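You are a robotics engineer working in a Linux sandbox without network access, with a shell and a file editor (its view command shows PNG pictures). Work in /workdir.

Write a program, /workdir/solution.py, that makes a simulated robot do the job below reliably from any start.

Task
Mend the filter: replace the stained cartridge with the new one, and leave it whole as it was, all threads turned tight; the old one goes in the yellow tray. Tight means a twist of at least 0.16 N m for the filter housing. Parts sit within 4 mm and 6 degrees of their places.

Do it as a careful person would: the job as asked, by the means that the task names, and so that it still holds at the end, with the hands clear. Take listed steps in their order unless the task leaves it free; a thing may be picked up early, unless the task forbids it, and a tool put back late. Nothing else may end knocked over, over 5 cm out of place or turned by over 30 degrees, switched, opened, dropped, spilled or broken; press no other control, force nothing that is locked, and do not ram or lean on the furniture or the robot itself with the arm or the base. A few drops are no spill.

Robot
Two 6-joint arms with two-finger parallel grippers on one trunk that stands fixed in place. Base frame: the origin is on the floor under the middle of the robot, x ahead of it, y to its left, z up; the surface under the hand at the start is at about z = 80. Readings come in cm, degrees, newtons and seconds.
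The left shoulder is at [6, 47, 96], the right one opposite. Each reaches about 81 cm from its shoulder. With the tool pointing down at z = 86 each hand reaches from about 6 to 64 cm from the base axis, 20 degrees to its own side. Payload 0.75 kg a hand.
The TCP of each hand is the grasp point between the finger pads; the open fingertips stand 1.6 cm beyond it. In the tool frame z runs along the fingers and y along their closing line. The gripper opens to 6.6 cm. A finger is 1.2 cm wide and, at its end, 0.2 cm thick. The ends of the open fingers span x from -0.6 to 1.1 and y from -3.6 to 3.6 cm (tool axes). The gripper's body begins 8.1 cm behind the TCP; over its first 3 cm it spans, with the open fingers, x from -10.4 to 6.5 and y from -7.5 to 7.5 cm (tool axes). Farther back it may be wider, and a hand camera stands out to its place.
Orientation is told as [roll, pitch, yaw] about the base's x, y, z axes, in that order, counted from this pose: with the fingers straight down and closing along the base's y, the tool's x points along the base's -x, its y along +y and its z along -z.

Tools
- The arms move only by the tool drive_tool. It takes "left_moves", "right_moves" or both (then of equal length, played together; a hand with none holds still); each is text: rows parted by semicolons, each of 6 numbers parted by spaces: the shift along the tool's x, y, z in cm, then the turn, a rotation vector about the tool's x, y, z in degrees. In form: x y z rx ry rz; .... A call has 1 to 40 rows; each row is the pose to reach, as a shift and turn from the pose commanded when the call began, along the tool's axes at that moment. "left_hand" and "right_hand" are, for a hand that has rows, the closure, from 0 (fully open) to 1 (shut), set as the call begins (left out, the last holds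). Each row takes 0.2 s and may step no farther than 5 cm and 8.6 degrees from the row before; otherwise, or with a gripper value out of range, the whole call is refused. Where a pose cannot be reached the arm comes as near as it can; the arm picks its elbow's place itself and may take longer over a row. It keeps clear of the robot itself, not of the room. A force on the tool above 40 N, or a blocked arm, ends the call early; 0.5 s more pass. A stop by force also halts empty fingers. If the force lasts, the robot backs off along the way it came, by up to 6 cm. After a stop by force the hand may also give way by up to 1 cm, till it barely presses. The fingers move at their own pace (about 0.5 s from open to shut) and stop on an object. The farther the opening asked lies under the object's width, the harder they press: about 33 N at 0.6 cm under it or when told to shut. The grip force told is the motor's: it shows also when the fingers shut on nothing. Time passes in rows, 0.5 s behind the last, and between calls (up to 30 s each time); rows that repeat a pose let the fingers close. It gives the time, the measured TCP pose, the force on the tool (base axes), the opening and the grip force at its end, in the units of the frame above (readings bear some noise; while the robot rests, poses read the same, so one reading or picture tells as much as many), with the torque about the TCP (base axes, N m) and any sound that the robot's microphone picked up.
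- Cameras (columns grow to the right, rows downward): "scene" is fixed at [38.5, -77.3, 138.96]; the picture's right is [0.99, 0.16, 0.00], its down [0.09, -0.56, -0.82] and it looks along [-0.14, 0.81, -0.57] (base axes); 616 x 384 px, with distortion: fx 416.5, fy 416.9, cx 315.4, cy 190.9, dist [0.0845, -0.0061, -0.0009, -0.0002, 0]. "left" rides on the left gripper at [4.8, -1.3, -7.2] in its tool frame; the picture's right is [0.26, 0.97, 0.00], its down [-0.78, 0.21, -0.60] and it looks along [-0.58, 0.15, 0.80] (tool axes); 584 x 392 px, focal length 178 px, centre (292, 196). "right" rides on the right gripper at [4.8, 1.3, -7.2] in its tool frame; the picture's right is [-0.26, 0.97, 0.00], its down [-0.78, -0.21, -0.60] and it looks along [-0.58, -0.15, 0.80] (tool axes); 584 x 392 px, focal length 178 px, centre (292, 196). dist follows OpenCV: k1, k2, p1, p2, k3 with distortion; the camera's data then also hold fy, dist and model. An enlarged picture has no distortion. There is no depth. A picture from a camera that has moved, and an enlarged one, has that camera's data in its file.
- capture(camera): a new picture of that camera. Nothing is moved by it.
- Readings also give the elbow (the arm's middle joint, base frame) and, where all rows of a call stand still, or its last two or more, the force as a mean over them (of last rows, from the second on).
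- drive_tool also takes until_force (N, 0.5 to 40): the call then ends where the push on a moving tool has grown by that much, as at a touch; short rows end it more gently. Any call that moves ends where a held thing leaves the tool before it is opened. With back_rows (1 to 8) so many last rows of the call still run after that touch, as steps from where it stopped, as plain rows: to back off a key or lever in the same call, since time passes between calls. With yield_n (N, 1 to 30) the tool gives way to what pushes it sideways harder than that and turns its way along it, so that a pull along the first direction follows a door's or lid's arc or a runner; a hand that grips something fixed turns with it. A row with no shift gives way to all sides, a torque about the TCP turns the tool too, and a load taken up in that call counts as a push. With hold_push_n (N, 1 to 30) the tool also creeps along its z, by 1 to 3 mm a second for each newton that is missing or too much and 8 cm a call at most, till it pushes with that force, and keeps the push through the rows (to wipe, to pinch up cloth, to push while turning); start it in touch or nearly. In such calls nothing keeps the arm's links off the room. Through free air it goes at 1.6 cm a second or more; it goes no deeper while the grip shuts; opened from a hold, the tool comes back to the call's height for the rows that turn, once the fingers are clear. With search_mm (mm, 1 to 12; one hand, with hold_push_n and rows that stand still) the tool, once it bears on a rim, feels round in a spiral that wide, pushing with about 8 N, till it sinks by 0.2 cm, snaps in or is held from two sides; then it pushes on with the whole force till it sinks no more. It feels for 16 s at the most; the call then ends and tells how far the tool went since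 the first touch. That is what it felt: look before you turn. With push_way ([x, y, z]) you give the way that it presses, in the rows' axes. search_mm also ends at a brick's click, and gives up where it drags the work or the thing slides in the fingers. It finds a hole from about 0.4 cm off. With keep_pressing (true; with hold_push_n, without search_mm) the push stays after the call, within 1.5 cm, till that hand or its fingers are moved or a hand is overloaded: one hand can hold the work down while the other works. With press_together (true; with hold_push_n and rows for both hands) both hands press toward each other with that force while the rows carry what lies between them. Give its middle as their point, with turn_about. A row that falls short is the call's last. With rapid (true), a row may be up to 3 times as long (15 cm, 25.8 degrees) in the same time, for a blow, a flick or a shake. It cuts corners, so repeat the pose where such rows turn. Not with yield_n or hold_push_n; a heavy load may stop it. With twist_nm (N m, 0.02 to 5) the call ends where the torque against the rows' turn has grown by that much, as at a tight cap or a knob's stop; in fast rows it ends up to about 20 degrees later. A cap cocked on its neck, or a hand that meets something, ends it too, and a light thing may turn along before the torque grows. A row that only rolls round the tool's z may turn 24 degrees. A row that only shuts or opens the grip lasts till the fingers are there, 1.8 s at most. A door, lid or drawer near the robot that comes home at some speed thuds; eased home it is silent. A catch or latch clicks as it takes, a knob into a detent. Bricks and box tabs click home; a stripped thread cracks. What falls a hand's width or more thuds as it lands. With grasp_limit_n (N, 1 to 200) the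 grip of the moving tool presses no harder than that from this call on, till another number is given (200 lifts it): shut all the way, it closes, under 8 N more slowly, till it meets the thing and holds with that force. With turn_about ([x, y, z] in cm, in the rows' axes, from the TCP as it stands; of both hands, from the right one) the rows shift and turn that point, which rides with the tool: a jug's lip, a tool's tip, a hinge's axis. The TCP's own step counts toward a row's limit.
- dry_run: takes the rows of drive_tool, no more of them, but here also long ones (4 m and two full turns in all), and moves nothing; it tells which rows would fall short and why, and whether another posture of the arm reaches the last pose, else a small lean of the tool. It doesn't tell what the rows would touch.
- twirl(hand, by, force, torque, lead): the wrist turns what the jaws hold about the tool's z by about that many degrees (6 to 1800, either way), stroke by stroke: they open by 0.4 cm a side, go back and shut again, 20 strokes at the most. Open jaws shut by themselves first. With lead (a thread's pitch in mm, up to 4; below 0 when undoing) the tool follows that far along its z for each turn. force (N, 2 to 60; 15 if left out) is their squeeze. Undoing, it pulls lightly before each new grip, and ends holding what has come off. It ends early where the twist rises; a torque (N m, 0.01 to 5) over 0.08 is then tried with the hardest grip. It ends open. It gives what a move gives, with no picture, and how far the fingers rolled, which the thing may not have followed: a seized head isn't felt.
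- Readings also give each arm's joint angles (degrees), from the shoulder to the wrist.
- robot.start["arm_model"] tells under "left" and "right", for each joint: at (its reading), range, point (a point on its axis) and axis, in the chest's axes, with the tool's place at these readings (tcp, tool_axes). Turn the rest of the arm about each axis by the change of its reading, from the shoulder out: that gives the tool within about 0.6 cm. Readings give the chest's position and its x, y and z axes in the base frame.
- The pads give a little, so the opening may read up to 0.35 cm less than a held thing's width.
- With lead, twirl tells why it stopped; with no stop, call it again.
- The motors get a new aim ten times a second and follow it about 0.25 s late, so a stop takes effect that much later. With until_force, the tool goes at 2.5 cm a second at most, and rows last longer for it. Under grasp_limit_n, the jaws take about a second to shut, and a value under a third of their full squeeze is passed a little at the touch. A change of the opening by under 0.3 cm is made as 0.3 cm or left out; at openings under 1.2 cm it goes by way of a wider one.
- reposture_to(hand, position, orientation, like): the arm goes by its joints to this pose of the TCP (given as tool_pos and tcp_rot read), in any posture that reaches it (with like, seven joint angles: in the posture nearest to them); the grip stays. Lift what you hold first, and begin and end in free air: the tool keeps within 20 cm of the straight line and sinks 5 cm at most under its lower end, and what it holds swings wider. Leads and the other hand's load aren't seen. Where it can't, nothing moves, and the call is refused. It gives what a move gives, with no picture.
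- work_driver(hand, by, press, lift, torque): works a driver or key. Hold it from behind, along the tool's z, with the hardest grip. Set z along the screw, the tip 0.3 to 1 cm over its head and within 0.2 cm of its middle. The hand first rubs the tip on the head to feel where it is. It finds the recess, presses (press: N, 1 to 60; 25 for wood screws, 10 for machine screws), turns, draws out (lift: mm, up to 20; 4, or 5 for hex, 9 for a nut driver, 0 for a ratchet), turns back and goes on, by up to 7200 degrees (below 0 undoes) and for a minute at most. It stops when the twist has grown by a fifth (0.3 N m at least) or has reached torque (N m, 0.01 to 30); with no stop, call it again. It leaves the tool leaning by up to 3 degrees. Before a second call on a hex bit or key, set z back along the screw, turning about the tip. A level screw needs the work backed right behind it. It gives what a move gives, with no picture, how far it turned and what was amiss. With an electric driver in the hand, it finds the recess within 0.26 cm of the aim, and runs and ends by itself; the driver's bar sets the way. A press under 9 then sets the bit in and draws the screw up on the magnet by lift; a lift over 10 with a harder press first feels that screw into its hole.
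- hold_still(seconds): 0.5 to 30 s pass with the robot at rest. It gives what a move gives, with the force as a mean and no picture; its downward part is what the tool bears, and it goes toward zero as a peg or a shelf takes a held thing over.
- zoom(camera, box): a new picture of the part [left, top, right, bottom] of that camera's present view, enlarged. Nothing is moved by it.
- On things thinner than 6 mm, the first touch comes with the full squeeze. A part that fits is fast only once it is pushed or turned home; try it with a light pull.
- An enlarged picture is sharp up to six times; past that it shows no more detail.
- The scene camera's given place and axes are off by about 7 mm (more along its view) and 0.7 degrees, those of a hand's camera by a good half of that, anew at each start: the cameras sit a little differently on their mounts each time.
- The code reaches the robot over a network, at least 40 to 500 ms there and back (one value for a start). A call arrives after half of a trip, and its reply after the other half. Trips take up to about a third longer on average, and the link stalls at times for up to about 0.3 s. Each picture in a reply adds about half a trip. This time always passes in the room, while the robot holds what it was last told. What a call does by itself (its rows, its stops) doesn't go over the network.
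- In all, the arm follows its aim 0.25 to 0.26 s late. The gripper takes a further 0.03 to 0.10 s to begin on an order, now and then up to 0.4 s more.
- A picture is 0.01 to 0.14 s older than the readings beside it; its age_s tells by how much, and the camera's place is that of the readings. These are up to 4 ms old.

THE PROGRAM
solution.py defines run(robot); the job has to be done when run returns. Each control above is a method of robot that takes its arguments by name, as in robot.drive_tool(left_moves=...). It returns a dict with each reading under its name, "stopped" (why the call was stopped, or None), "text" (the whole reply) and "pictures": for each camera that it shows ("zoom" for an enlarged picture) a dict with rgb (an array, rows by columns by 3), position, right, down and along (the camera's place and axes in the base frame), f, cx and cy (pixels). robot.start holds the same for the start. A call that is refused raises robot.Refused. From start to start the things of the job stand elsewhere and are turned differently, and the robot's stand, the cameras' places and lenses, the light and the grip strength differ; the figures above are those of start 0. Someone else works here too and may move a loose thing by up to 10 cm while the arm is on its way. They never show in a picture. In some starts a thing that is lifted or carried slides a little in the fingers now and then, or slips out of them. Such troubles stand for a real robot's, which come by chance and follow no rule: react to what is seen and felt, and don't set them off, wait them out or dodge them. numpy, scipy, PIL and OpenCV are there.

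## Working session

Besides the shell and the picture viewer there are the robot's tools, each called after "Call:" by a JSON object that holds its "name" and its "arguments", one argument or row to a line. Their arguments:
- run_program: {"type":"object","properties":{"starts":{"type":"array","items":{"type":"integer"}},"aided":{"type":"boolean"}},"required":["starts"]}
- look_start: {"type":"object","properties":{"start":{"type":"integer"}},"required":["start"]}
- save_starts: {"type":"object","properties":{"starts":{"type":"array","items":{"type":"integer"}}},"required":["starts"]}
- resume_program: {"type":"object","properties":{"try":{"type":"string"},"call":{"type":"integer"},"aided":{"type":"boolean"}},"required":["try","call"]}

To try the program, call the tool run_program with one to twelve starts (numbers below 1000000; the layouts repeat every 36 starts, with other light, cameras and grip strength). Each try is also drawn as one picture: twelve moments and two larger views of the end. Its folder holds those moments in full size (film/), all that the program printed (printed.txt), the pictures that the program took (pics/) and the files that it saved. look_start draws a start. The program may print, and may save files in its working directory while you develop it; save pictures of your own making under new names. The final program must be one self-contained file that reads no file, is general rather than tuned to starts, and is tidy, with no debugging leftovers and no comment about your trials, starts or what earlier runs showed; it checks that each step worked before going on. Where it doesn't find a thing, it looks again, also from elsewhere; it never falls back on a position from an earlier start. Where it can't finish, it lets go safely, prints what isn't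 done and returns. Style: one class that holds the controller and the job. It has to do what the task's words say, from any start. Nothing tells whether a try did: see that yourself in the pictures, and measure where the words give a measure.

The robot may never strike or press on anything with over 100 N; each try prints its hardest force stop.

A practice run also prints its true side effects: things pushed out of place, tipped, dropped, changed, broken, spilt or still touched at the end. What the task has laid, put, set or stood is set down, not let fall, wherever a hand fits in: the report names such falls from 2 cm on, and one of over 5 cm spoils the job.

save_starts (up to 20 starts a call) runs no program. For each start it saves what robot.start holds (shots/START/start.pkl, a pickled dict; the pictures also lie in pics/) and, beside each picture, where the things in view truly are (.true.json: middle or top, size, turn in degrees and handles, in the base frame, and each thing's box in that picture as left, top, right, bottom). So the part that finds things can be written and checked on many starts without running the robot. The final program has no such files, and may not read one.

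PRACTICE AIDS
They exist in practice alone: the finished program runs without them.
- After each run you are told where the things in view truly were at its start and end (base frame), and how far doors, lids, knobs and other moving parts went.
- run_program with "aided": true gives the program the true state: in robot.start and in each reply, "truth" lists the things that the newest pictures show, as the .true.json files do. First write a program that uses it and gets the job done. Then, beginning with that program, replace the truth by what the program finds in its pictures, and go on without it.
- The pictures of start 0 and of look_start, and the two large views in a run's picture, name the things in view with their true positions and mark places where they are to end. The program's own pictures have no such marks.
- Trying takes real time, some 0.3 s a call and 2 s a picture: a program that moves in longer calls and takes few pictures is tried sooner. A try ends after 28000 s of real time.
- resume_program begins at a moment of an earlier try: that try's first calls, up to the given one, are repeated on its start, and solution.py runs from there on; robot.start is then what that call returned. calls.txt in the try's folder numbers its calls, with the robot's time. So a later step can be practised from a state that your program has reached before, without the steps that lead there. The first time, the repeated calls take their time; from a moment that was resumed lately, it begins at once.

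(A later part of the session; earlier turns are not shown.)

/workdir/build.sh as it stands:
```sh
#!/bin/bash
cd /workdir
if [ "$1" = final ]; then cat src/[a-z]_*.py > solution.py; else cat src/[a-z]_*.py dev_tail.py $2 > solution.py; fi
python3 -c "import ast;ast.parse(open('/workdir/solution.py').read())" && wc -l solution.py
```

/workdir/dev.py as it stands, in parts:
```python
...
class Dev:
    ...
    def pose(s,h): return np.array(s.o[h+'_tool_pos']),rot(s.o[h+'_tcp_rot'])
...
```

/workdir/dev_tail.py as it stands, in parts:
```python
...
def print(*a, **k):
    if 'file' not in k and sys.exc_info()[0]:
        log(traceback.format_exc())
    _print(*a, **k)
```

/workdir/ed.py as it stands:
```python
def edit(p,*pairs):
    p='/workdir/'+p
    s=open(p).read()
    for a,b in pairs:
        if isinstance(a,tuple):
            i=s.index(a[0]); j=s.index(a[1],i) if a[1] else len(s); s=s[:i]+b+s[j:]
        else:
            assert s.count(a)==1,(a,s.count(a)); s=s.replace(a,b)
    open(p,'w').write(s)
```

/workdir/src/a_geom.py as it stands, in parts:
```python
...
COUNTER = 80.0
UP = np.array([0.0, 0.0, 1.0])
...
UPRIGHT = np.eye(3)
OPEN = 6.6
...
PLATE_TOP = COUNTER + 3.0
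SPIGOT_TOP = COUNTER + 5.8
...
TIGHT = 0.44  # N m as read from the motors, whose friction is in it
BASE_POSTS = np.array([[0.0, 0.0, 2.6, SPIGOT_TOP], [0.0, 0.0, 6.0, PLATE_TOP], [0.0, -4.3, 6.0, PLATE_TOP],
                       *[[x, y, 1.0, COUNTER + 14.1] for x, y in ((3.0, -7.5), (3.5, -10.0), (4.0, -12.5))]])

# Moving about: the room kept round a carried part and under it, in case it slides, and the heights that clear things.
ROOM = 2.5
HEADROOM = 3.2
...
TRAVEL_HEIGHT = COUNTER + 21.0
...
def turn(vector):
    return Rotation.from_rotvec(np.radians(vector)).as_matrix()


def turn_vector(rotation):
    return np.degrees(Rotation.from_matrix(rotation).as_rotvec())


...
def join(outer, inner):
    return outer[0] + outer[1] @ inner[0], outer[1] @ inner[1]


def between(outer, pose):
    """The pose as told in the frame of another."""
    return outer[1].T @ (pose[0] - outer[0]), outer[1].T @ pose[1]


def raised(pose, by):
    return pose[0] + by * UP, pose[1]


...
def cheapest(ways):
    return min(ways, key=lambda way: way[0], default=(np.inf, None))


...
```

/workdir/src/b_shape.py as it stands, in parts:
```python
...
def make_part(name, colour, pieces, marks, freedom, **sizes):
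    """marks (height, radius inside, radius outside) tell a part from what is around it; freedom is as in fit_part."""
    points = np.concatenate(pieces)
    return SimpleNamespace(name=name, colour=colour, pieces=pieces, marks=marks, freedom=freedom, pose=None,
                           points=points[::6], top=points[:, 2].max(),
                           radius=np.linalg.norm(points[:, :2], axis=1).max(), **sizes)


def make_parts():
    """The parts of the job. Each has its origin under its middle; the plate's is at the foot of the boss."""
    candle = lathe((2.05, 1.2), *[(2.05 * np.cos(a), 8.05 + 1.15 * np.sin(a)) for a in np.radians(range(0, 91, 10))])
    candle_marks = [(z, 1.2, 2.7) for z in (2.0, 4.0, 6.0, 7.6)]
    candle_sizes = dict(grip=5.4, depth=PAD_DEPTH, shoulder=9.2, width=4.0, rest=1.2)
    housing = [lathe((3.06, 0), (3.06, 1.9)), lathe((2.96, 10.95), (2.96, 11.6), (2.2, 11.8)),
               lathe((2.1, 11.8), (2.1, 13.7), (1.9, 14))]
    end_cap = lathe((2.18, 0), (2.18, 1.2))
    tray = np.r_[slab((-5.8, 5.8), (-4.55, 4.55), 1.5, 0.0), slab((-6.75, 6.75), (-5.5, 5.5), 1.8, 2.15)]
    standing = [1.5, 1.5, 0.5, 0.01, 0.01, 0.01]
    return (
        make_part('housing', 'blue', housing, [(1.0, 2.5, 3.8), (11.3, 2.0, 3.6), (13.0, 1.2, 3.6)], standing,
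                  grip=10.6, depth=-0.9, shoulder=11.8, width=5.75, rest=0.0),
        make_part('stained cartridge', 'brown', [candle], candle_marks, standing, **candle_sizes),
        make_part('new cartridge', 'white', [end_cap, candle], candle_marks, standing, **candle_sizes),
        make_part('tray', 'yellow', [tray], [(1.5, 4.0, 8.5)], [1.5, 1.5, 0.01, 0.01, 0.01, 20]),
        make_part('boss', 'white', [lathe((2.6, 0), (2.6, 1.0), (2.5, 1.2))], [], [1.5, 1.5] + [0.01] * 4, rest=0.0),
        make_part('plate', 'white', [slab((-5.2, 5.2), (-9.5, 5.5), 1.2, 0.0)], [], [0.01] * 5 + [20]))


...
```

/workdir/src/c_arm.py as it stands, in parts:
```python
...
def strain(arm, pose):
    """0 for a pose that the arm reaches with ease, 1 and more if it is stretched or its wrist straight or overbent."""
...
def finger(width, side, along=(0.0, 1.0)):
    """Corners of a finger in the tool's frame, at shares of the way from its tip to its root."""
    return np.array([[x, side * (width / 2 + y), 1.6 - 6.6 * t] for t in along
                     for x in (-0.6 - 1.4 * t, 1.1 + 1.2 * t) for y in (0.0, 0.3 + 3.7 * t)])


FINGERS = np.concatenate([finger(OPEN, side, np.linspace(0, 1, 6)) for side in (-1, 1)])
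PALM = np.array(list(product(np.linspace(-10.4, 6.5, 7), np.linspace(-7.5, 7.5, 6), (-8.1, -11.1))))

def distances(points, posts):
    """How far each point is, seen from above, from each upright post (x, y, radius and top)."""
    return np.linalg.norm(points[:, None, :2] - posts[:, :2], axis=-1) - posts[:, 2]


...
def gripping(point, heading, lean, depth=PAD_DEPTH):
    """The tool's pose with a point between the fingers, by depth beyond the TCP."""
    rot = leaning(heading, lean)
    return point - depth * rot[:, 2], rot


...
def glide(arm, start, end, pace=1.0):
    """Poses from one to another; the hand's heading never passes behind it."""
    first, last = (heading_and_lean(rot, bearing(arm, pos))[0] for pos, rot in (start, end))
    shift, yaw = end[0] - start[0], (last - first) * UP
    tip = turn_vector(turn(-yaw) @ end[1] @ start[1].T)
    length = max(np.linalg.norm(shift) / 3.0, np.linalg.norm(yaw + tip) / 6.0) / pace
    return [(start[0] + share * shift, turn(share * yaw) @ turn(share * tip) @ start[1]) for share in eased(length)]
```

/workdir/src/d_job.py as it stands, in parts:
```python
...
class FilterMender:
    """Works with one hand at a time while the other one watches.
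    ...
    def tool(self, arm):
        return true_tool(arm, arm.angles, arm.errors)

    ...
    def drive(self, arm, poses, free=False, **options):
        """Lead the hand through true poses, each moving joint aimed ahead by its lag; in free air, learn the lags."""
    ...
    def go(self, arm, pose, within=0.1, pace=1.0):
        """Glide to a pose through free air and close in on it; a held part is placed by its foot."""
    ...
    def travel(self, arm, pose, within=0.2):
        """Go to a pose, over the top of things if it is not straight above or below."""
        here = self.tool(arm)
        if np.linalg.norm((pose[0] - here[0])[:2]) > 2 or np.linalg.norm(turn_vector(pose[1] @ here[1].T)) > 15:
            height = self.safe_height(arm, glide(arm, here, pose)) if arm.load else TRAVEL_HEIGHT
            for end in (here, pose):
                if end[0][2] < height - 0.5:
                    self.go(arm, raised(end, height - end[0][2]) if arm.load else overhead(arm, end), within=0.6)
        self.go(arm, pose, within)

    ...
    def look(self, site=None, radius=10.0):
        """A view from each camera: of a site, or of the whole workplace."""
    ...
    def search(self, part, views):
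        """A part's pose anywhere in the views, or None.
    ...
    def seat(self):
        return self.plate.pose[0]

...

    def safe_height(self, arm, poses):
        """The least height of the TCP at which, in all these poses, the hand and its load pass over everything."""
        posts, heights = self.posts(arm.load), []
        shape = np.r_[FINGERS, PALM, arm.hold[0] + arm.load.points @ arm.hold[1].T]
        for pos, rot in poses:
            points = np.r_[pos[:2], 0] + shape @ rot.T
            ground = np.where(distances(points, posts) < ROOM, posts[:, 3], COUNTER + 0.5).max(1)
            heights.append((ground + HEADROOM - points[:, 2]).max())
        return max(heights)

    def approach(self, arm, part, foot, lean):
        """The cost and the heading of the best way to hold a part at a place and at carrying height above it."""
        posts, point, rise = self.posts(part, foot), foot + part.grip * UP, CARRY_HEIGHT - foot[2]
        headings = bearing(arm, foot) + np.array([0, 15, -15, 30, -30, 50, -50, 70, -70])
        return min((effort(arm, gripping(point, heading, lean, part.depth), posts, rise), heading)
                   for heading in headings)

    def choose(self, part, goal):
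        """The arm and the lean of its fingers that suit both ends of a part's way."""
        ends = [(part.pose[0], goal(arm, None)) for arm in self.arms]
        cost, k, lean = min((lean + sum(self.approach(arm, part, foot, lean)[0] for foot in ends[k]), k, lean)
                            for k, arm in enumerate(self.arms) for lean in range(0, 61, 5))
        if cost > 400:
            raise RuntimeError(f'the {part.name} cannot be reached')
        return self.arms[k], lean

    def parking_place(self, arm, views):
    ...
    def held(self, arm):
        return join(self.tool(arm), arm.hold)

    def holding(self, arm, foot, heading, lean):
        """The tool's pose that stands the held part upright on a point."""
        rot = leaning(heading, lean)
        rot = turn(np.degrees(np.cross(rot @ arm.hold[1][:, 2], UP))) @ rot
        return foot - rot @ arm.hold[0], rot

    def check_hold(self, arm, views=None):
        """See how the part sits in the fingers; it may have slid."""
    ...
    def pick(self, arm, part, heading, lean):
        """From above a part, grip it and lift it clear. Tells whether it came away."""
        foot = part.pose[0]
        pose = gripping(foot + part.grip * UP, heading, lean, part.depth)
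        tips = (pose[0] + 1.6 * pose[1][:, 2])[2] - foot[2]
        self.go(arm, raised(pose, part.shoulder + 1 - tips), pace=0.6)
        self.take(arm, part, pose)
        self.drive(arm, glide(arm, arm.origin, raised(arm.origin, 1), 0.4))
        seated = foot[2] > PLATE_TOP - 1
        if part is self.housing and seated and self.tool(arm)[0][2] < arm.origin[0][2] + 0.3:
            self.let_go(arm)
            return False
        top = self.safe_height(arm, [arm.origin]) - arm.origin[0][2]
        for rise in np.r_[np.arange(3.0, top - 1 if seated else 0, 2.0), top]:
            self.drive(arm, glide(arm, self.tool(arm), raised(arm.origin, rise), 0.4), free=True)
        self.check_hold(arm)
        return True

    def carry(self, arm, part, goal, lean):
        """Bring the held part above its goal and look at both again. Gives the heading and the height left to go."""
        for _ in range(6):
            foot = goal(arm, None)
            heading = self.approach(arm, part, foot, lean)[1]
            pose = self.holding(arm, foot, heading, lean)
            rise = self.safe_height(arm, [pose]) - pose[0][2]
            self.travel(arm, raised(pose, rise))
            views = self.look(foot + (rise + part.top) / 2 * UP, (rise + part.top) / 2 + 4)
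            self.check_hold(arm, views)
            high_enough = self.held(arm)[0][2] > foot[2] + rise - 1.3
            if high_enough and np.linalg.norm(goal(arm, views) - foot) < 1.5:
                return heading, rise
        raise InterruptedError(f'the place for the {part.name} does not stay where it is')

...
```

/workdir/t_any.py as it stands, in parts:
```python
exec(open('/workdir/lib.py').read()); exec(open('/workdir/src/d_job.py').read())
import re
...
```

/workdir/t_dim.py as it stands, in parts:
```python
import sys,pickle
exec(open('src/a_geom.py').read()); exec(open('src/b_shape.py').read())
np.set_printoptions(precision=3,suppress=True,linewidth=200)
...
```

```bash
cd /workdir && cat > /tmp/e1.py <<'EOF'
import sys; sys.path.insert(0,'/workdir')
from ed import edit
edit('src/a_geom.py',
 ("""BASE_POSTS = np.array([[0.0, 0.0, 2.6, SPIGOT_TOP], [0.0, 0.0, 6.0, PLATE_TOP], [0.0, -4.3, 6.0, PLATE_TOP],
""", """BASE_POSTS = np.array([[0.0, 0.0, 0.7, SPIGOT_TOP], [0.0, 0.0, 2.6, PLATE_TOP + 1.2],
                       [0.0, 0.0, 6.0, PLATE_TOP], [0.0, -4.3, 6.0, PLATE_TOP],
"""),
 ("# Moving about: the room kept round a carried part and under it, in case it slides, and the heights that clear things.",
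  "# Moving about: the room kept round a hand with a load and under it, and the heights that clear things."))
edit('src/b_shape.py',
 ("width=4.0, rest=1.2)", "width=4.0, rest=1.2, headroom=HEADROOM / 2)"),
 ("width=5.75, rest=0.0)", "width=5.75, rest=0.0, headroom=HEADROOM)"))
edit('src/c_arm.py',
 ("FINGERS = np.concatenate([finger(OPEN, side, np.linspace(0, 1, 6)) for side in (-1, 1)])\n",
  "def both_fingers(width):\n    return np.concatenate([finger(width, side, np.linspace(0, 1, 6)) for side in (-1, 1)])\n\n\nFINGERS = both_fingers(OPEN)\n"))
s=open('/workdir/src/c_arm.py').read().rstrip('\n')
s+='''


def bent(poses, aside, yaw):
    """A level way with its middle shifted to the left by aside, and the hand turned there by yaw."""
    across = turn([0, 0, np.degrees(np.arctan2(*(poses[-1][0] - poses[0][0])[1::-1]))])[:, 1]
    shares = np.sin(np.linspace(0, np.pi, len(poses)))
    return [(pos + share * aside * across, turn(share * yaw * UP) @ rot) for share, (pos, rot) in zip(shares, poses)]


def ramped(poses, heights):
    """The poses at these heights at least, climbing and dropping by no more than 1.5 cm a row."""
    rows = np.arange(len(poses))
    heights = (heights - 1.5 * np.abs(rows[:, None] - rows)).max(1)
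    return [(np.r_[pos[:2], height], rot) for height, (pos, rot) in zip(heights, poses)]
'''
open('/workdir/src/c_arm.py','w').write(s)
edit('src/d_job.py',
 ("height = self.safe_height(arm, glide(arm, here, pose)) if arm.load else TRAVEL_HEIGHT",
  "height = self.safe_heights(arm, glide(arm, here, pose), HEADROOM).max() if arm.load else TRAVEL_HEIGHT"),
 (("    def safe_height(self", "    def approach("), '''    def safe_heights(self, arm, poses, headroom):
        """For each pose, the least height of the TCP at which the hand, and by headroom its load, clear everything."""
        posts, heights = self.posts(arm.load), []
        hand, load = np.r_[both_fingers(arm.width), PALM], arm.hold[0] + arm.load.points @ arm.hold[1].T
        for pos, rot in poses:
            near = posts[distances(pos[None], posts)[0] < 22]
            points = np.r_[pos[:2], 0] + np.r_[hand @ rot.T - HEADROOM * UP, load @ rot.T - headroom * UP]
            ground = np.where(distances(points, near) < ROOM, near[:, 3], 0).max(1, initial=COUNTER + 0.5)
            heights.append((ground - points[:, 2]).max())
        return np.array(heights)

    def low_way(self, arm, pose):
        """Poses that bring the load above a pose, bending round tall things so that it can stay low."""
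        here, ways = self.tool(arm), []
        straight = [here, *glide(arm, here, raised(pose, here[0][2] - pose[0][2]), 0.4)]
        for aside, yaw in product((0, -2, 2, -4, 4), (0, -25, 25, -50, 50)):
            way = bent(straight, aside, yaw)
            way = ramped(way, self.safe_heights(arm, way, arm.load.headroom))
            height, stretch = np.mean([pos[2] for pos, _ in way]), max(strain(arm, step) for step in way)
            ways.append((height + abs(aside) / 8 + abs(yaw) / 60 + 50 * max(0, stretch - 0.95), way))
        return cheapest(ways)[1]

'''),
 ("top = self.safe_height(arm, [arm.origin]) - arm.origin[0][2]",
  "top = self.safe_heights(arm, [arm.origin], part.headroom)[0] - arm.origin[0][2]"),
 (("    def carry(self", "            views = self.look(foot + (rise"), '''    def ferry(self, arm, pose):
        """Carry the load to above a pose, low, so that it cannot fall far. After a climb, see that it has not slid."""
        way = self.low_way(arm, pose)
        crest = np.argmax([pos[2] for pos, _ in way])
        if way[crest][0][2] > self.tool(arm)[0][2] + 1.5:
            self.follow(arm, way[:crest + 1])
            self.check_hold(arm)
            way = self.low_way(arm, pose)
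        self.follow(arm, way)
        self.go(arm, raised(pose, self.safe_heights(arm, [pose], arm.load.headroom)[0] - pose[0][2]), within=0.2)

    def follow(self, arm, way):
        self.go(arm, way[0], within=0.4, pace=0.5)
        self.drive(arm, way, free=True)

    def carry(self, arm, part, goal, lean):
        """Bring the held part above its goal and look at both again. Gives the heading and the height left to go."""
        for _ in range(6):
            foot = goal(arm, None)
            heading = self.approach(arm, part, foot, lean)[1]
            self.ferry(arm, self.holding(arm, foot, heading, lean))
            rise = self.held(arm)[0][2] - foot[2]
'''),
 ("foot[2] + rise - 1.3", "foot[2] + rise - 0.4 * part.headroom"))
EOF
python /tmp/e1.py && ./build.sh && cat dev_tail.py | head -70; ls runs/033_start*/state*.pkl | head -3; cat lib.py | head
```

```text
1656 solution.py


# ======== development logging (not part of the final file)
import pickle, time, traceback, sys, io
np.set_printoptions(precision=2, suppress=True, linewidth=220)
LOG = open('log.txt', 'w', buffering=1)
NAMES = {'housing': 'filter housing', 'stained cartridge': 'stained cartridge', 'new cartridge': 'cartridge', 'tray': 'yellow tray'}


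def log(*a):
    print(*a, file=LOG)


class Spy:
    def __init__(self, robot):
        self.r, self.start, self.Refused, self.n, self.truth, self.last = robot, robot.start, robot.Refused, 0, {}, robot.start
        self.take(robot.start)

    def take(self, o):
        for t in o.get('truth') or []:
            self.truth[t['name']] = t
        if 'clock' in o:
            self.last = o

    def __getattr__(self, name):
        def call(**k):
            self.n += 1
            o = getattr(self.r, name)(**k)
            self.take(o)
            if o.get('stopped'):
                log('  !! STOP', self.n, o['stopped'])
            for line in o['text'].split('\n'):
                if any(w in line for w in ('sound', 'heard', 'short', 'microphone', 'thud', 'crack', 'click')):
                    log('  !!', self.n, line[:200])
            return o
        return call


class Dev(FilterMender):
    looks = 0
    def tr(self, part):
        t = self.robot.truth.get(NAMES.get(part.name, 'water filter base'))
        return '' if not t else f"T {t['centre'][:2]} z{t['foot_top_z'][0]} yaw{t['yaw']} tilt{t['tilt']}"

    def at(self):
        return f"[{self.robot.n} t{self.robot.last['clock']:.0f}]"

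    def measure(self, part, guesses, views, anywhere=False, freedom=None, frame=None):
        pose = super().measure(part, guesses, views, anywhere, freedom, frame); reach = 1.5 if anywhere else 0.8
        fits = FITS[-len(guesses):] if guesses else []
        best = max(fits, key=lambda f: sum(f[1])) if fits else None
        Dev.looks += 1
        if best:
            log(self.at(), f'm{Dev.looks}', part.name, 'OK' if pose else 'NONE', best[0][0], 'ax', np.degrees(best[0][1][:2, 2]), np.round(best[1], 2), self.tr(part))
        if SAVE:
            vs = [{k: (cv2.imencode('.png', v)[1] if k == 'rgb' else v) for k, v in vars(w).items() if k != 'tints'} for w in views]
            pickle.dump((part.name, guesses, vs, freedom, reach, pose), open(f'm{Dev.looks}.pkl', 'wb'))
        return pose

    def fix(self, arm):
        g = true_camera(arm, arm.angles, arm.errors); n = arm.fixes[-1] if arm.fixes else None
        ok = super().fix(arm); v = arm.camera
        if not ok: log(self.at(), '  fix', arm.hand, 'FAILED')
        else: log(self.at(), '  fix', arm.hand[0], v.pos - g[0], turn_vector(v.rot @ g[1].T), 'sp %.2f' % v.spread[:3].max())
        return ok

    def true_scale(self):
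        s = super().true_scale(); log('== scale', round(s, 4)); return s

    def go(self, arm, pose, within=0.1, pace=1.0):
runs/033_start120/state113.pkl
runs/033_start120/state159.pkl
runs/033_start120/state206.pkl
import sys,pickle,time,glob
for _f in sorted(glob.glob('/workdir/src/[a-c]_*.py')): exec(open(_f).read())
np.set_printoptions(precision=2,suppress=True,linewidth=200)
def draw(v,parts,k=1):
    im=cv2.resize(v.rgb[:,:,::-1],None,fx=k,fy=k,interpolation=cv2.INTER_CUBIC)
    for part,pose in parts:
        pts,n=outline(part.pieces,pose,v)
        for p in project(v,pose[0]+pts@pose[1].T): cv2.circle(im,tuple(np.round((p+.5)*k-.5).astype(int)),1,(0,0,255),-1)
    return im
def load(run,n):
```

```bash
cd /workdir && cat > t_low.py <<'EOF'
exec(open('/workdir/lib.py').read()); exec(open('/workdir/src/d_job.py').read())
import re,os
from multiprocessing import Pool
def job(run):
    fs=sorted(glob.glob(f'{run}/state*.pkl'),key=lambda f:int(re.search(r'state(\d+)',f)[1]))
    J=FilterMender.__new__(FilterMender); J.__dict__.update(pickle.load(open(fs[1],'rb')))
    for name,p in zip(('housing','old','new','tray','boss','plate'),make_parts()):
        p.pose=getattr(J,name).pose; setattr(J,name,p)
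    return J
def one(run):
    J=job(run); out=['%s %s'%(os.path.basename(run),J.seat()[:2].round())]
    for k,(part,goal) in enumerate(((J.housing,J.parking_place),(J.old,J.tray_place),(J.new,J.cartridge_seat),(J.housing,J.housing_seat))):
        arm,lean=J.choose(part,goal); g=goal(arm,None); a=[J.approach(arm,part,f,lean) for f in (part.pose[0],g)]
        s=gripping(part.pose[0]+part.grip*UP,a[0][1],lean,part.depth); arm.load,arm.hold,arm.width=part,between(s,part.pose),part.width; e=J.holding(arm,g,a[1][1],lean)
        s2=raised(s,J.safe_heights(arm,[s],part.headroom)[0]-s[0][2]); J.tool=lambda arm:s2
        t=time.process_time(); way=J.low_way(arm,e); t=time.process_time()-t
        st=[s2,*glide(arm,s2,raised(e,s2[0][2]-e[0][2]),0.4)]; m=len(way)//2
        feet=np.array([join(p,arm.hold)[0] for p in way]); d=np.r_[0,np.cumsum(np.linalg.norm(np.diff(feet[:,:2],axis=0),axis=1))]
        prof=np.interp(np.arange(0,d[-1]+2,3),d,feet[:,2]-80)
        if str(k) in sys.argv[2]:
            out.append('%s %s%d a%.0f y%.0f s%.2f %.1fs %s'%(part.name[:3],arm.hand[0],lean,(way[m][0]-st[m][0])[0],turn_vector(way[m][1]@st[m][1].T)[2],max(strain(arm,p) for p in way),t,' '.join('%.0f'%h for h in prof)))
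        arm.load=None; part.pose=(g,UPRIGHT)
    return ' | '.join(out)
with Pool(6) as P:
    for o in P.map(one,sorted(sum((glob.glob(f'/workdir/runs/{r}_*') for r in sys.argv[1].split()),[]))): print(o)
EOF
python t_low.py '032 033' 12
```

```text
032_start15 [36.  0.] | sta r15 a-4 y0 s0.00 0.3s 6 9 11 9 7 3 3 3 3 3 | new l10 a0 y0 s0.00 0.3s 3 4 5 7 7 7
032_start17 [36. -5.] | sta r10 a-4 y-25 s0.00 0.4s 6 9 10 7 3 3 3 3 3 3 | new l25 a0 y0 s0.00 0.3s 2 2 5 6 7 7
032_start21 [42.  5.] | sta r45 a-4 y0 s0.00 0.3s 6 6 5 3 3 3 3 3 3 3 | new l10 a0 y0 s0.00 0.5s 3 5 6 7 7 7
032_start26 [41.  5.] | sta r45 a-4 y0 s0.00 0.3s 6 6 5 3 3 3 3 3 3 3 | new l10 a0 y0 s0.00 0.3s 3 3 5 7 7 7
032_start27 [41. -5.] | sta r10 a-4 y-25 s0.00 0.4s 6 9 10 6 3 3 3 3 3 3 | new l30 a0 y0 s0.15 0.3s 2 2 2 5 6 7 7
032_start28 [36.  0.] | sta r15 a-4 y0 s0.00 0.3s 6 9 11 9 7 3 3 3 3 3 | new l10 a0 y0 s0.00 0.2s 2 2 5 7 7 7
032_start29 [36. -5.] | sta r10 a-4 y-25 s0.00 0.3s 6 9 10 7 3 3 3 3 3 3 | new l20 a0 y0 s0.00 0.2s 2 2 3 5 7 7 7
032_start31 [36.  0.] | sta r15 a-4 y0 s0.00 0.3s 6 9 11 9 7 3 3 3 3 3 | new l15 a0 y0 s0.00 0.2s 3 2 4 6 7 7
033_start120 [42. 10.] | sta l45 a-2 y25 s0.89 0.4s 6 8 14 14 11 7 3 3 3 | new l0 a0 y0 s0.00 0.3s 2 2 3 5 7 7 7
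033_start32 [46. 10.] | sta l50 a-4 y25 s0.56 0.3s 6 6 5 3 3 3 3 3 3 3 | new l10 a-4 y0 s0.00 0.4s 12 5 4 5 7 7 7
033_start34 [36. -0.] | sta r15 a-4 y0 s0.00 0.3s 6 9 11 9 7 3 3 3 3 3 | new l10 a0 y0 s0.00 0.3s 3 2 4 5 7 7 7
033_start35 [36.  5.] | sta r35 a-4 y0 s0.00 0.3s 6 6 5 3 3 3 3 3 3 3 | new l0 a-2 y0 s0.00 0.6s 2 3 3 3 3 5 6 7 7
033_start39 [37. 10.] | sta l40 a-4 y0 s0.50 0.3s 6 6 5 3 3 3 3 3 3 4 | new l0 a-2 y0 s0.00 0.6s 3 3 3 3 5 6 7 7
033_start54 [36. -9.] | sta r10 a-4 y0 s0.00 0.4s 6 9 9 9 6 3 3 3 3 3 | new r5 a0 y0 s0.00 0.1s 5 5 7 7 7
033_start83 [37. -5.] | sta r10 a-4 y-25 s0.00 0.4s 6 9 10 7 3 3 3 3 3 3 | new l25 a0 y0 s0.00 0.3s 2 2 4 5 7 7 7
033_start92 [42.  5.] | sta r45 a-4 y0 s0.00 0.3s 6 6 5 3 3 3 3 3 3 3 | new l10 a0 y0 s0.00 0.2s 3 3 5 7 7 7
```

```bash
cd /workdir && grep -n "\.points" src/*.py && cat > /tmp/e2.py <<'EOF'
import sys; sys.path.insert(0,'/workdir')
from ed import edit
edit('src/b_shape.py',
 ("points=points[::6], top=points[:, 2].max(),", "points=np.r_[points[::6], pieces[0][::6] * [1, 1, 0]], top=points[:, 2].max(),"))
edit('src/d_job.py',
 (("        \"\"\"The arm and the lean of its fingers that suit", "        if cost > 400:"), '''        """The arm and the lean of its fingers that suit both ends of a part's way.

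        The stained cartridge has to pass the tap, and a leaning hand can do that lower."""
        ends = [(part.pose[0], goal(arm, None)) for arm in self.arms]
        wished = 40 if part is self.old else 0
        cost, k, lean = min((abs(lean - wished) + sum(self.approach(arm, part, foot, lean)[0] for foot in ends[k]),
                             k, lean) for k, arm in enumerate(self.arms) for lean in range(0, 61, 5))
'''))
EOF
python /tmp/e2.py; python t_low.py '031 032 033' 1; python t_low.py '032 033' 03
```

```text
src/b_shape.py:54:    return (part.pose[0] + part.points @ part.pose[1].T)[:, 2].max()
src/d_job.py:433:        hand, load = np.r_[both_fingers(arm.width), PALM], arm.hold[0] + arm.load.points @ arm.hold[1].T
src/d_job.py:493:                view.hidden = [*view.hidden, pos + self.new.points @ rot.T]
031_start14 [41. -5.] | sta r40 a-4 y0 s0.00 0.4s 7 7 6 5 5 4 4 4 4 4
031_start15 [36.  0.] | sta r40 a-4 y0 s0.00 0.4s 7 7 6 5 5 4 4 4 4 4
031_start17 [36. -5.] | sta r40 a-4 y0 s0.00 0.4s 7 7 6 5 5 5 4 4 4 4
031_start19 [36. -0.] | sta r40 a-4 y0 s0.00 0.4s 7 7 6 5 5 4 4 4 4 4
031_start21 [42.  5.] | sta r45 a-4 y0 s0.00 0.4s 7 7 6 5 5 4 4 4 4 4
031_start22 [37. -5.] | sta r40 a-4 y0 s0.00 0.4s 7 7 6 5 5 5 4 4 4 4
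031_start25 [41. -5.] | sta r40 a-4 y0 s0.00 0.4s 7 7 6 5 5 5 4 4 4 4
031_start3 [36. 10.] | sta l40 a-4 y0 s0.43 0.4s 7 7 6 5 5 5 4 4 4 4
032_start15 [36.  0.] | sta r40 a-4 y0 s0.00 0.4s 7 7 6 5 5 4 4 4 4 4
032_start17 [36. -5.] | sta r40 a-4 y0 s0.00 0.4s 7 7 6 5 5 5 4 4 4 4
032_start21 [42.  5.] | sta r45 a-4 y0 s0.00 0.4s 7 7 6 5 5 5 4 4 4 4
032_start26 [41.  5.] | sta r45 a-4 y0 s0.00 0.4s 7 7 6 5 5 5 4 4 4 4
032_start27 [41. -5.] | sta r40 a-4 y0 s0.00 0.4s 7 7 6 5 5 5 4 4 4 4
032_start28 [36.  0.] | sta r40 a-4 y0 s0.00 0.4s 7 7 6 5 5 4 4 4 4 4
032_start29 [36. -5.] | sta r40 a-4 y0 s0.00 0.4s 7 7 6 5 5 5 4 4 4 4
032_start31 [36.  0.] | sta r40 a-4 y0 s0.00 0.4s 7 7 6 5 5 4 4 4 4 4
033_start120 [42. 10.] | sta l45 a-2 y25 s0.86 0.6s 7 9 16 16 11 7 4 4 4
033_start32 [46. 10.] | sta l50 a-4 y25 s0.49 0.4s 7 7 6 5 5 4 4 4 4 4
033_start34 [36. -0.] | sta r40 a-4 y0 s0.00 0.3s 7 7 6 5 5 4 4 4 4 4
033_start35 [36.  5.] | sta r40 a-4 y0 s0.00 0.4s 7 7 6 5 5 4 4 4 4 4
033_start39 [37. 10.] | sta l40 a-4 y0 s0.40 0.4s 7 7 6 5 5 5 4 4 4 4
033_start54 [36. -9.] | sta r40 a-4 y0 s0.00 0.5s 7 7 6 5 5 4 4 4 4 4
033_start83 [37. -5.] | sta r40 a-4 y0 s0.00 0.4s 7 7 6 5 5 5 4 4 4 4
033_start92 [42.  5.] | sta r45 a-4 y0 s0.00 0.4s 7 7 6 5 5 5 4 4 4 4
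032_start15 [36.  0.] | hou l20 a0 y0 s0.00 0.4s 17 17 17 14 12 12 12 11 6 4 | hou l20 a0 y0 s0.00 0.4s 4 4 4 4 6 10 14 17 17 17
032_start17 [36. -5.] | hou r5 a2 y0 s0.68 0.7s 17 17 17 17 17 17 17 8 4 | hou r5 a2 y0 s0.72 0.7s 4 11 17 17 17 17 17 17 17
032_start21 [42.  5.] | hou l15 a-4 y0 s0.15 0.4s 17 17 17 15 11 7 4 4 4 4 | hou l15 a0 y0 s0.12 0.3s 4 4 4 7 11 15 17 17 17
032_start26 [41.  5.] | hou l15 a0 y0 s0.16 0.5s 17 17 17 13 12 12 12 12 7 4 | hou l15 a0 y0 s0.17 0.4s 4 4 4 4 5 9 13 17 17 17
032_start27 [41. -5.] | hou r15 a2 y0 s0.88 0.5s 17 17 17 17 17 17 17 12 4 | hou r15 a2 y0 s0.88 0.5s 4 12 17 17 17 17 17 17 17
032_start28 [36.  0.] | hou l20 a4 y0 s0.00 0.6s 17 17 17 13 12 12 12 11 5 4 4 | hou l20 a0 y0 s0.00 0.6s 4 4 4 4 4 8 13 17 17 17
032_start29 [36. -5.] | hou r10 a3 y0 s0.83 0.5s 17 17 17 17 17 16 12 7 4 4 | hou r10 a3 y0 s0.82 0.5s 4 5 10 15 17 17 17 17 17 17
032_start31 [36.  0.] | hou l20 a4 y0 s0.00 0.4s 17 17 17 14 10 6 4 4 4 4 4 | hou l20 a0 y0 s0.00 0.4s 4 4 4 4 5 9 13 17 17 17
033_start120 [42. 10.] | hou l5 a-4 y0 s0.31 0.8s 17 17 17 14 8 12 12 12 11 5 4 13 | hou l5 a0 y0 s0.29 0.7s 13 4 4 4 4 4 7 12 17 17 17
033_start32 [46. 10.] | hou l15 a-4 y0 s0.21 0.4s 17 17 17 14 10 6 4 4 4 4 | hou l15 a0 y0 s0.19 0.4s 4 4 4 5 8 12 17 17 17
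033_start34 [36. -0.] | hou l15 a2 y0 s0.28 0.8s 17 17 17 12 12 12 12 12 9 4 4 | hou l15 a0 y0 s0.28 0.7s 13 4 4 4 4 4 8 15 17 17 17
033_start35 [36.  5.] | hou l5 a-3 y0 s0.33 0.5s 17 17 17 13 6 4 4 | hou l5 a-1 y0 s0.32 0.5s 4 4 10 17 17 17
033_start39 [37. 10.] | hou l0 a-3 y0 s0.00 0.2s 17 17 17 15 10 5 4 | hou l0 a-3 y0 s0.00 0.2s 4 6 11 15 17 17 17
033_start54 [36. -9.] | hou r0 a3 y0 s0.22 0.9s 17 17 17 17 17 15 7 4 4 4 | hou r0 a3 y0 s0.23 0.9s 4 4 4 12 17 17 17 17 17 17
033_start83 [37. -5.] | hou r5 a2 y0 s0.86 0.9s 17 17 17 17 17 17 17 6 4 | hou r5 a2 y0 s0.86 0.8s 4 9 17 17 17 17 17 17 17
033_start92 [42.  5.] | hou l15 a4 y0 s0.57 0.4s 17 17 17 15 11 7 4 4 4 4 | hou l15 a0 y0 s0.38 0.3s 4 4 4 7 11 15 17 17 17
```

```bash
cd /workdir && sed -i 's/wished = 40 if/wished = 50 if/' src/d_job.py && python t_low.py '023 033' 1; sed -n 70,175p dev_tail.py | grep -n "def \|safe_height"
```

```text
1:    def go(self, arm, pose, within=0.1, pace=1.0):
7:    def drive(self, arm, poses, free=False, **options):
13:    def jaws(self, arm, closure):
18:    def choose(self, part, goal):
24:    def plan_rescue(self, part):
30:    def take_knob(self):
36:    def survey(self):
42:    def keep(self):
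48:def fit_part(*a, **k):
54:def run(robot):
64:def print(*a, **k):multiprocessing.pool.RemoteTraceback: 
"""
Traceback (most recent call last):
  File "/workdir/t_low.py", line 13, in one
    arm,lean=J.choose(part,goal); g=goal(arm,None); a=[J.approach(arm,part,f,lean) for f in (part.pose[0],g)]
             ~~~~~~~~^^^^^^^^^^^
  File "<string>", line 463, in choose
  File "<string>", line 483, in parking_place
AttributeError: 'FilterMender' object has no attribute 'front_edge'
"""

The above exception was the direct cause of the following exception:

Traceback (most recent call last):
  File "/workdir/t_low.py", line 25, in <module>
    for o in P.map(one,sorted(sum((glob.glob(f'/workdir/runs/{r}_*') for r in sys.argv[1].split()),[]))): print(o)
             ~~~~~^^^^^^^^^^^^^^^^^^^^^^^^^^^^^^^^^^^^^^^^^^^^^^^^^^^^^^^^^^^^^^^^^^^^^^^^^^^^^^^^^^^^^^
AttributeError: 'FilterMender' object has no attribute 'front_edge'
```

```bash
cd /workdir && python t_low.py '033' 1
```

```text
033_start120 [42. 10.] | sta l45 a-2 y25 s0.86 0.6s 7 9 16 16 11 7 4 4 4
033_start32 [46. 10.] | sta l50 a-4 y25 s0.49 0.5s 7 7 6 5 5 4 4 4 4 4
033_start34 [36. -0.] | sta r50 a-4 y0 s0.18 0.4s 7 7 6 5 5 4 4 4 4 4
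033_start35 [36.  5.] | sta r50 a-4 y0 s0.32 0.4s 7 7 6 5 5 5 4 4 4 4
033_start39 [37. 10.] | sta l45 a-4 y0 s0.54 0.4s 7 7 6 5 5 4 4 4 4 4
033_start54 [36. -9.] | sta r40 a-4 y0 s0.00 0.5s 7 7 6 5 5 4 4 4 4 4
033_start83 [37. -5.] | sta r50 a-4 y0 s0.20 0.4s 7 7 6 5 5 4 4 4 4 4
033_start92 [42.  5.] | sta r50 a-4 y0 s0.22 0.4s 7 7 6 5 5 5 4 4 4 4
```

```bash
cd /workdir && sed -i 's/wished = 50 if/wished = 40 if/' src/d_job.py && ./build.sh && cat rep.sh
```

```text
1659 solution.py
#!/bin/bash
# compact report of runs: rep.sh 021
for d in /workdir/runs/$1_start*; do echo "--- $(basename $d) $(tail -1 $d/log.txt)"; grep -E "!!|NONE|FAILED|Error" $d/log.txt | cut -c1-${2:-150} | head -${3:-8}
grep -E "==" $d/log.txt | sed -E 's/^\[[0-9]+ t[0-9]+\] //; s/== //; s/choose //; s/ cartridge//; s/ scene.*//; s/ \[.*//' | tr '\n' ';'; echo; grep "  dr" $d/log.txt | tail -7 | sed 's/.*tw//' | tr '\n' ' '; echo; done
```

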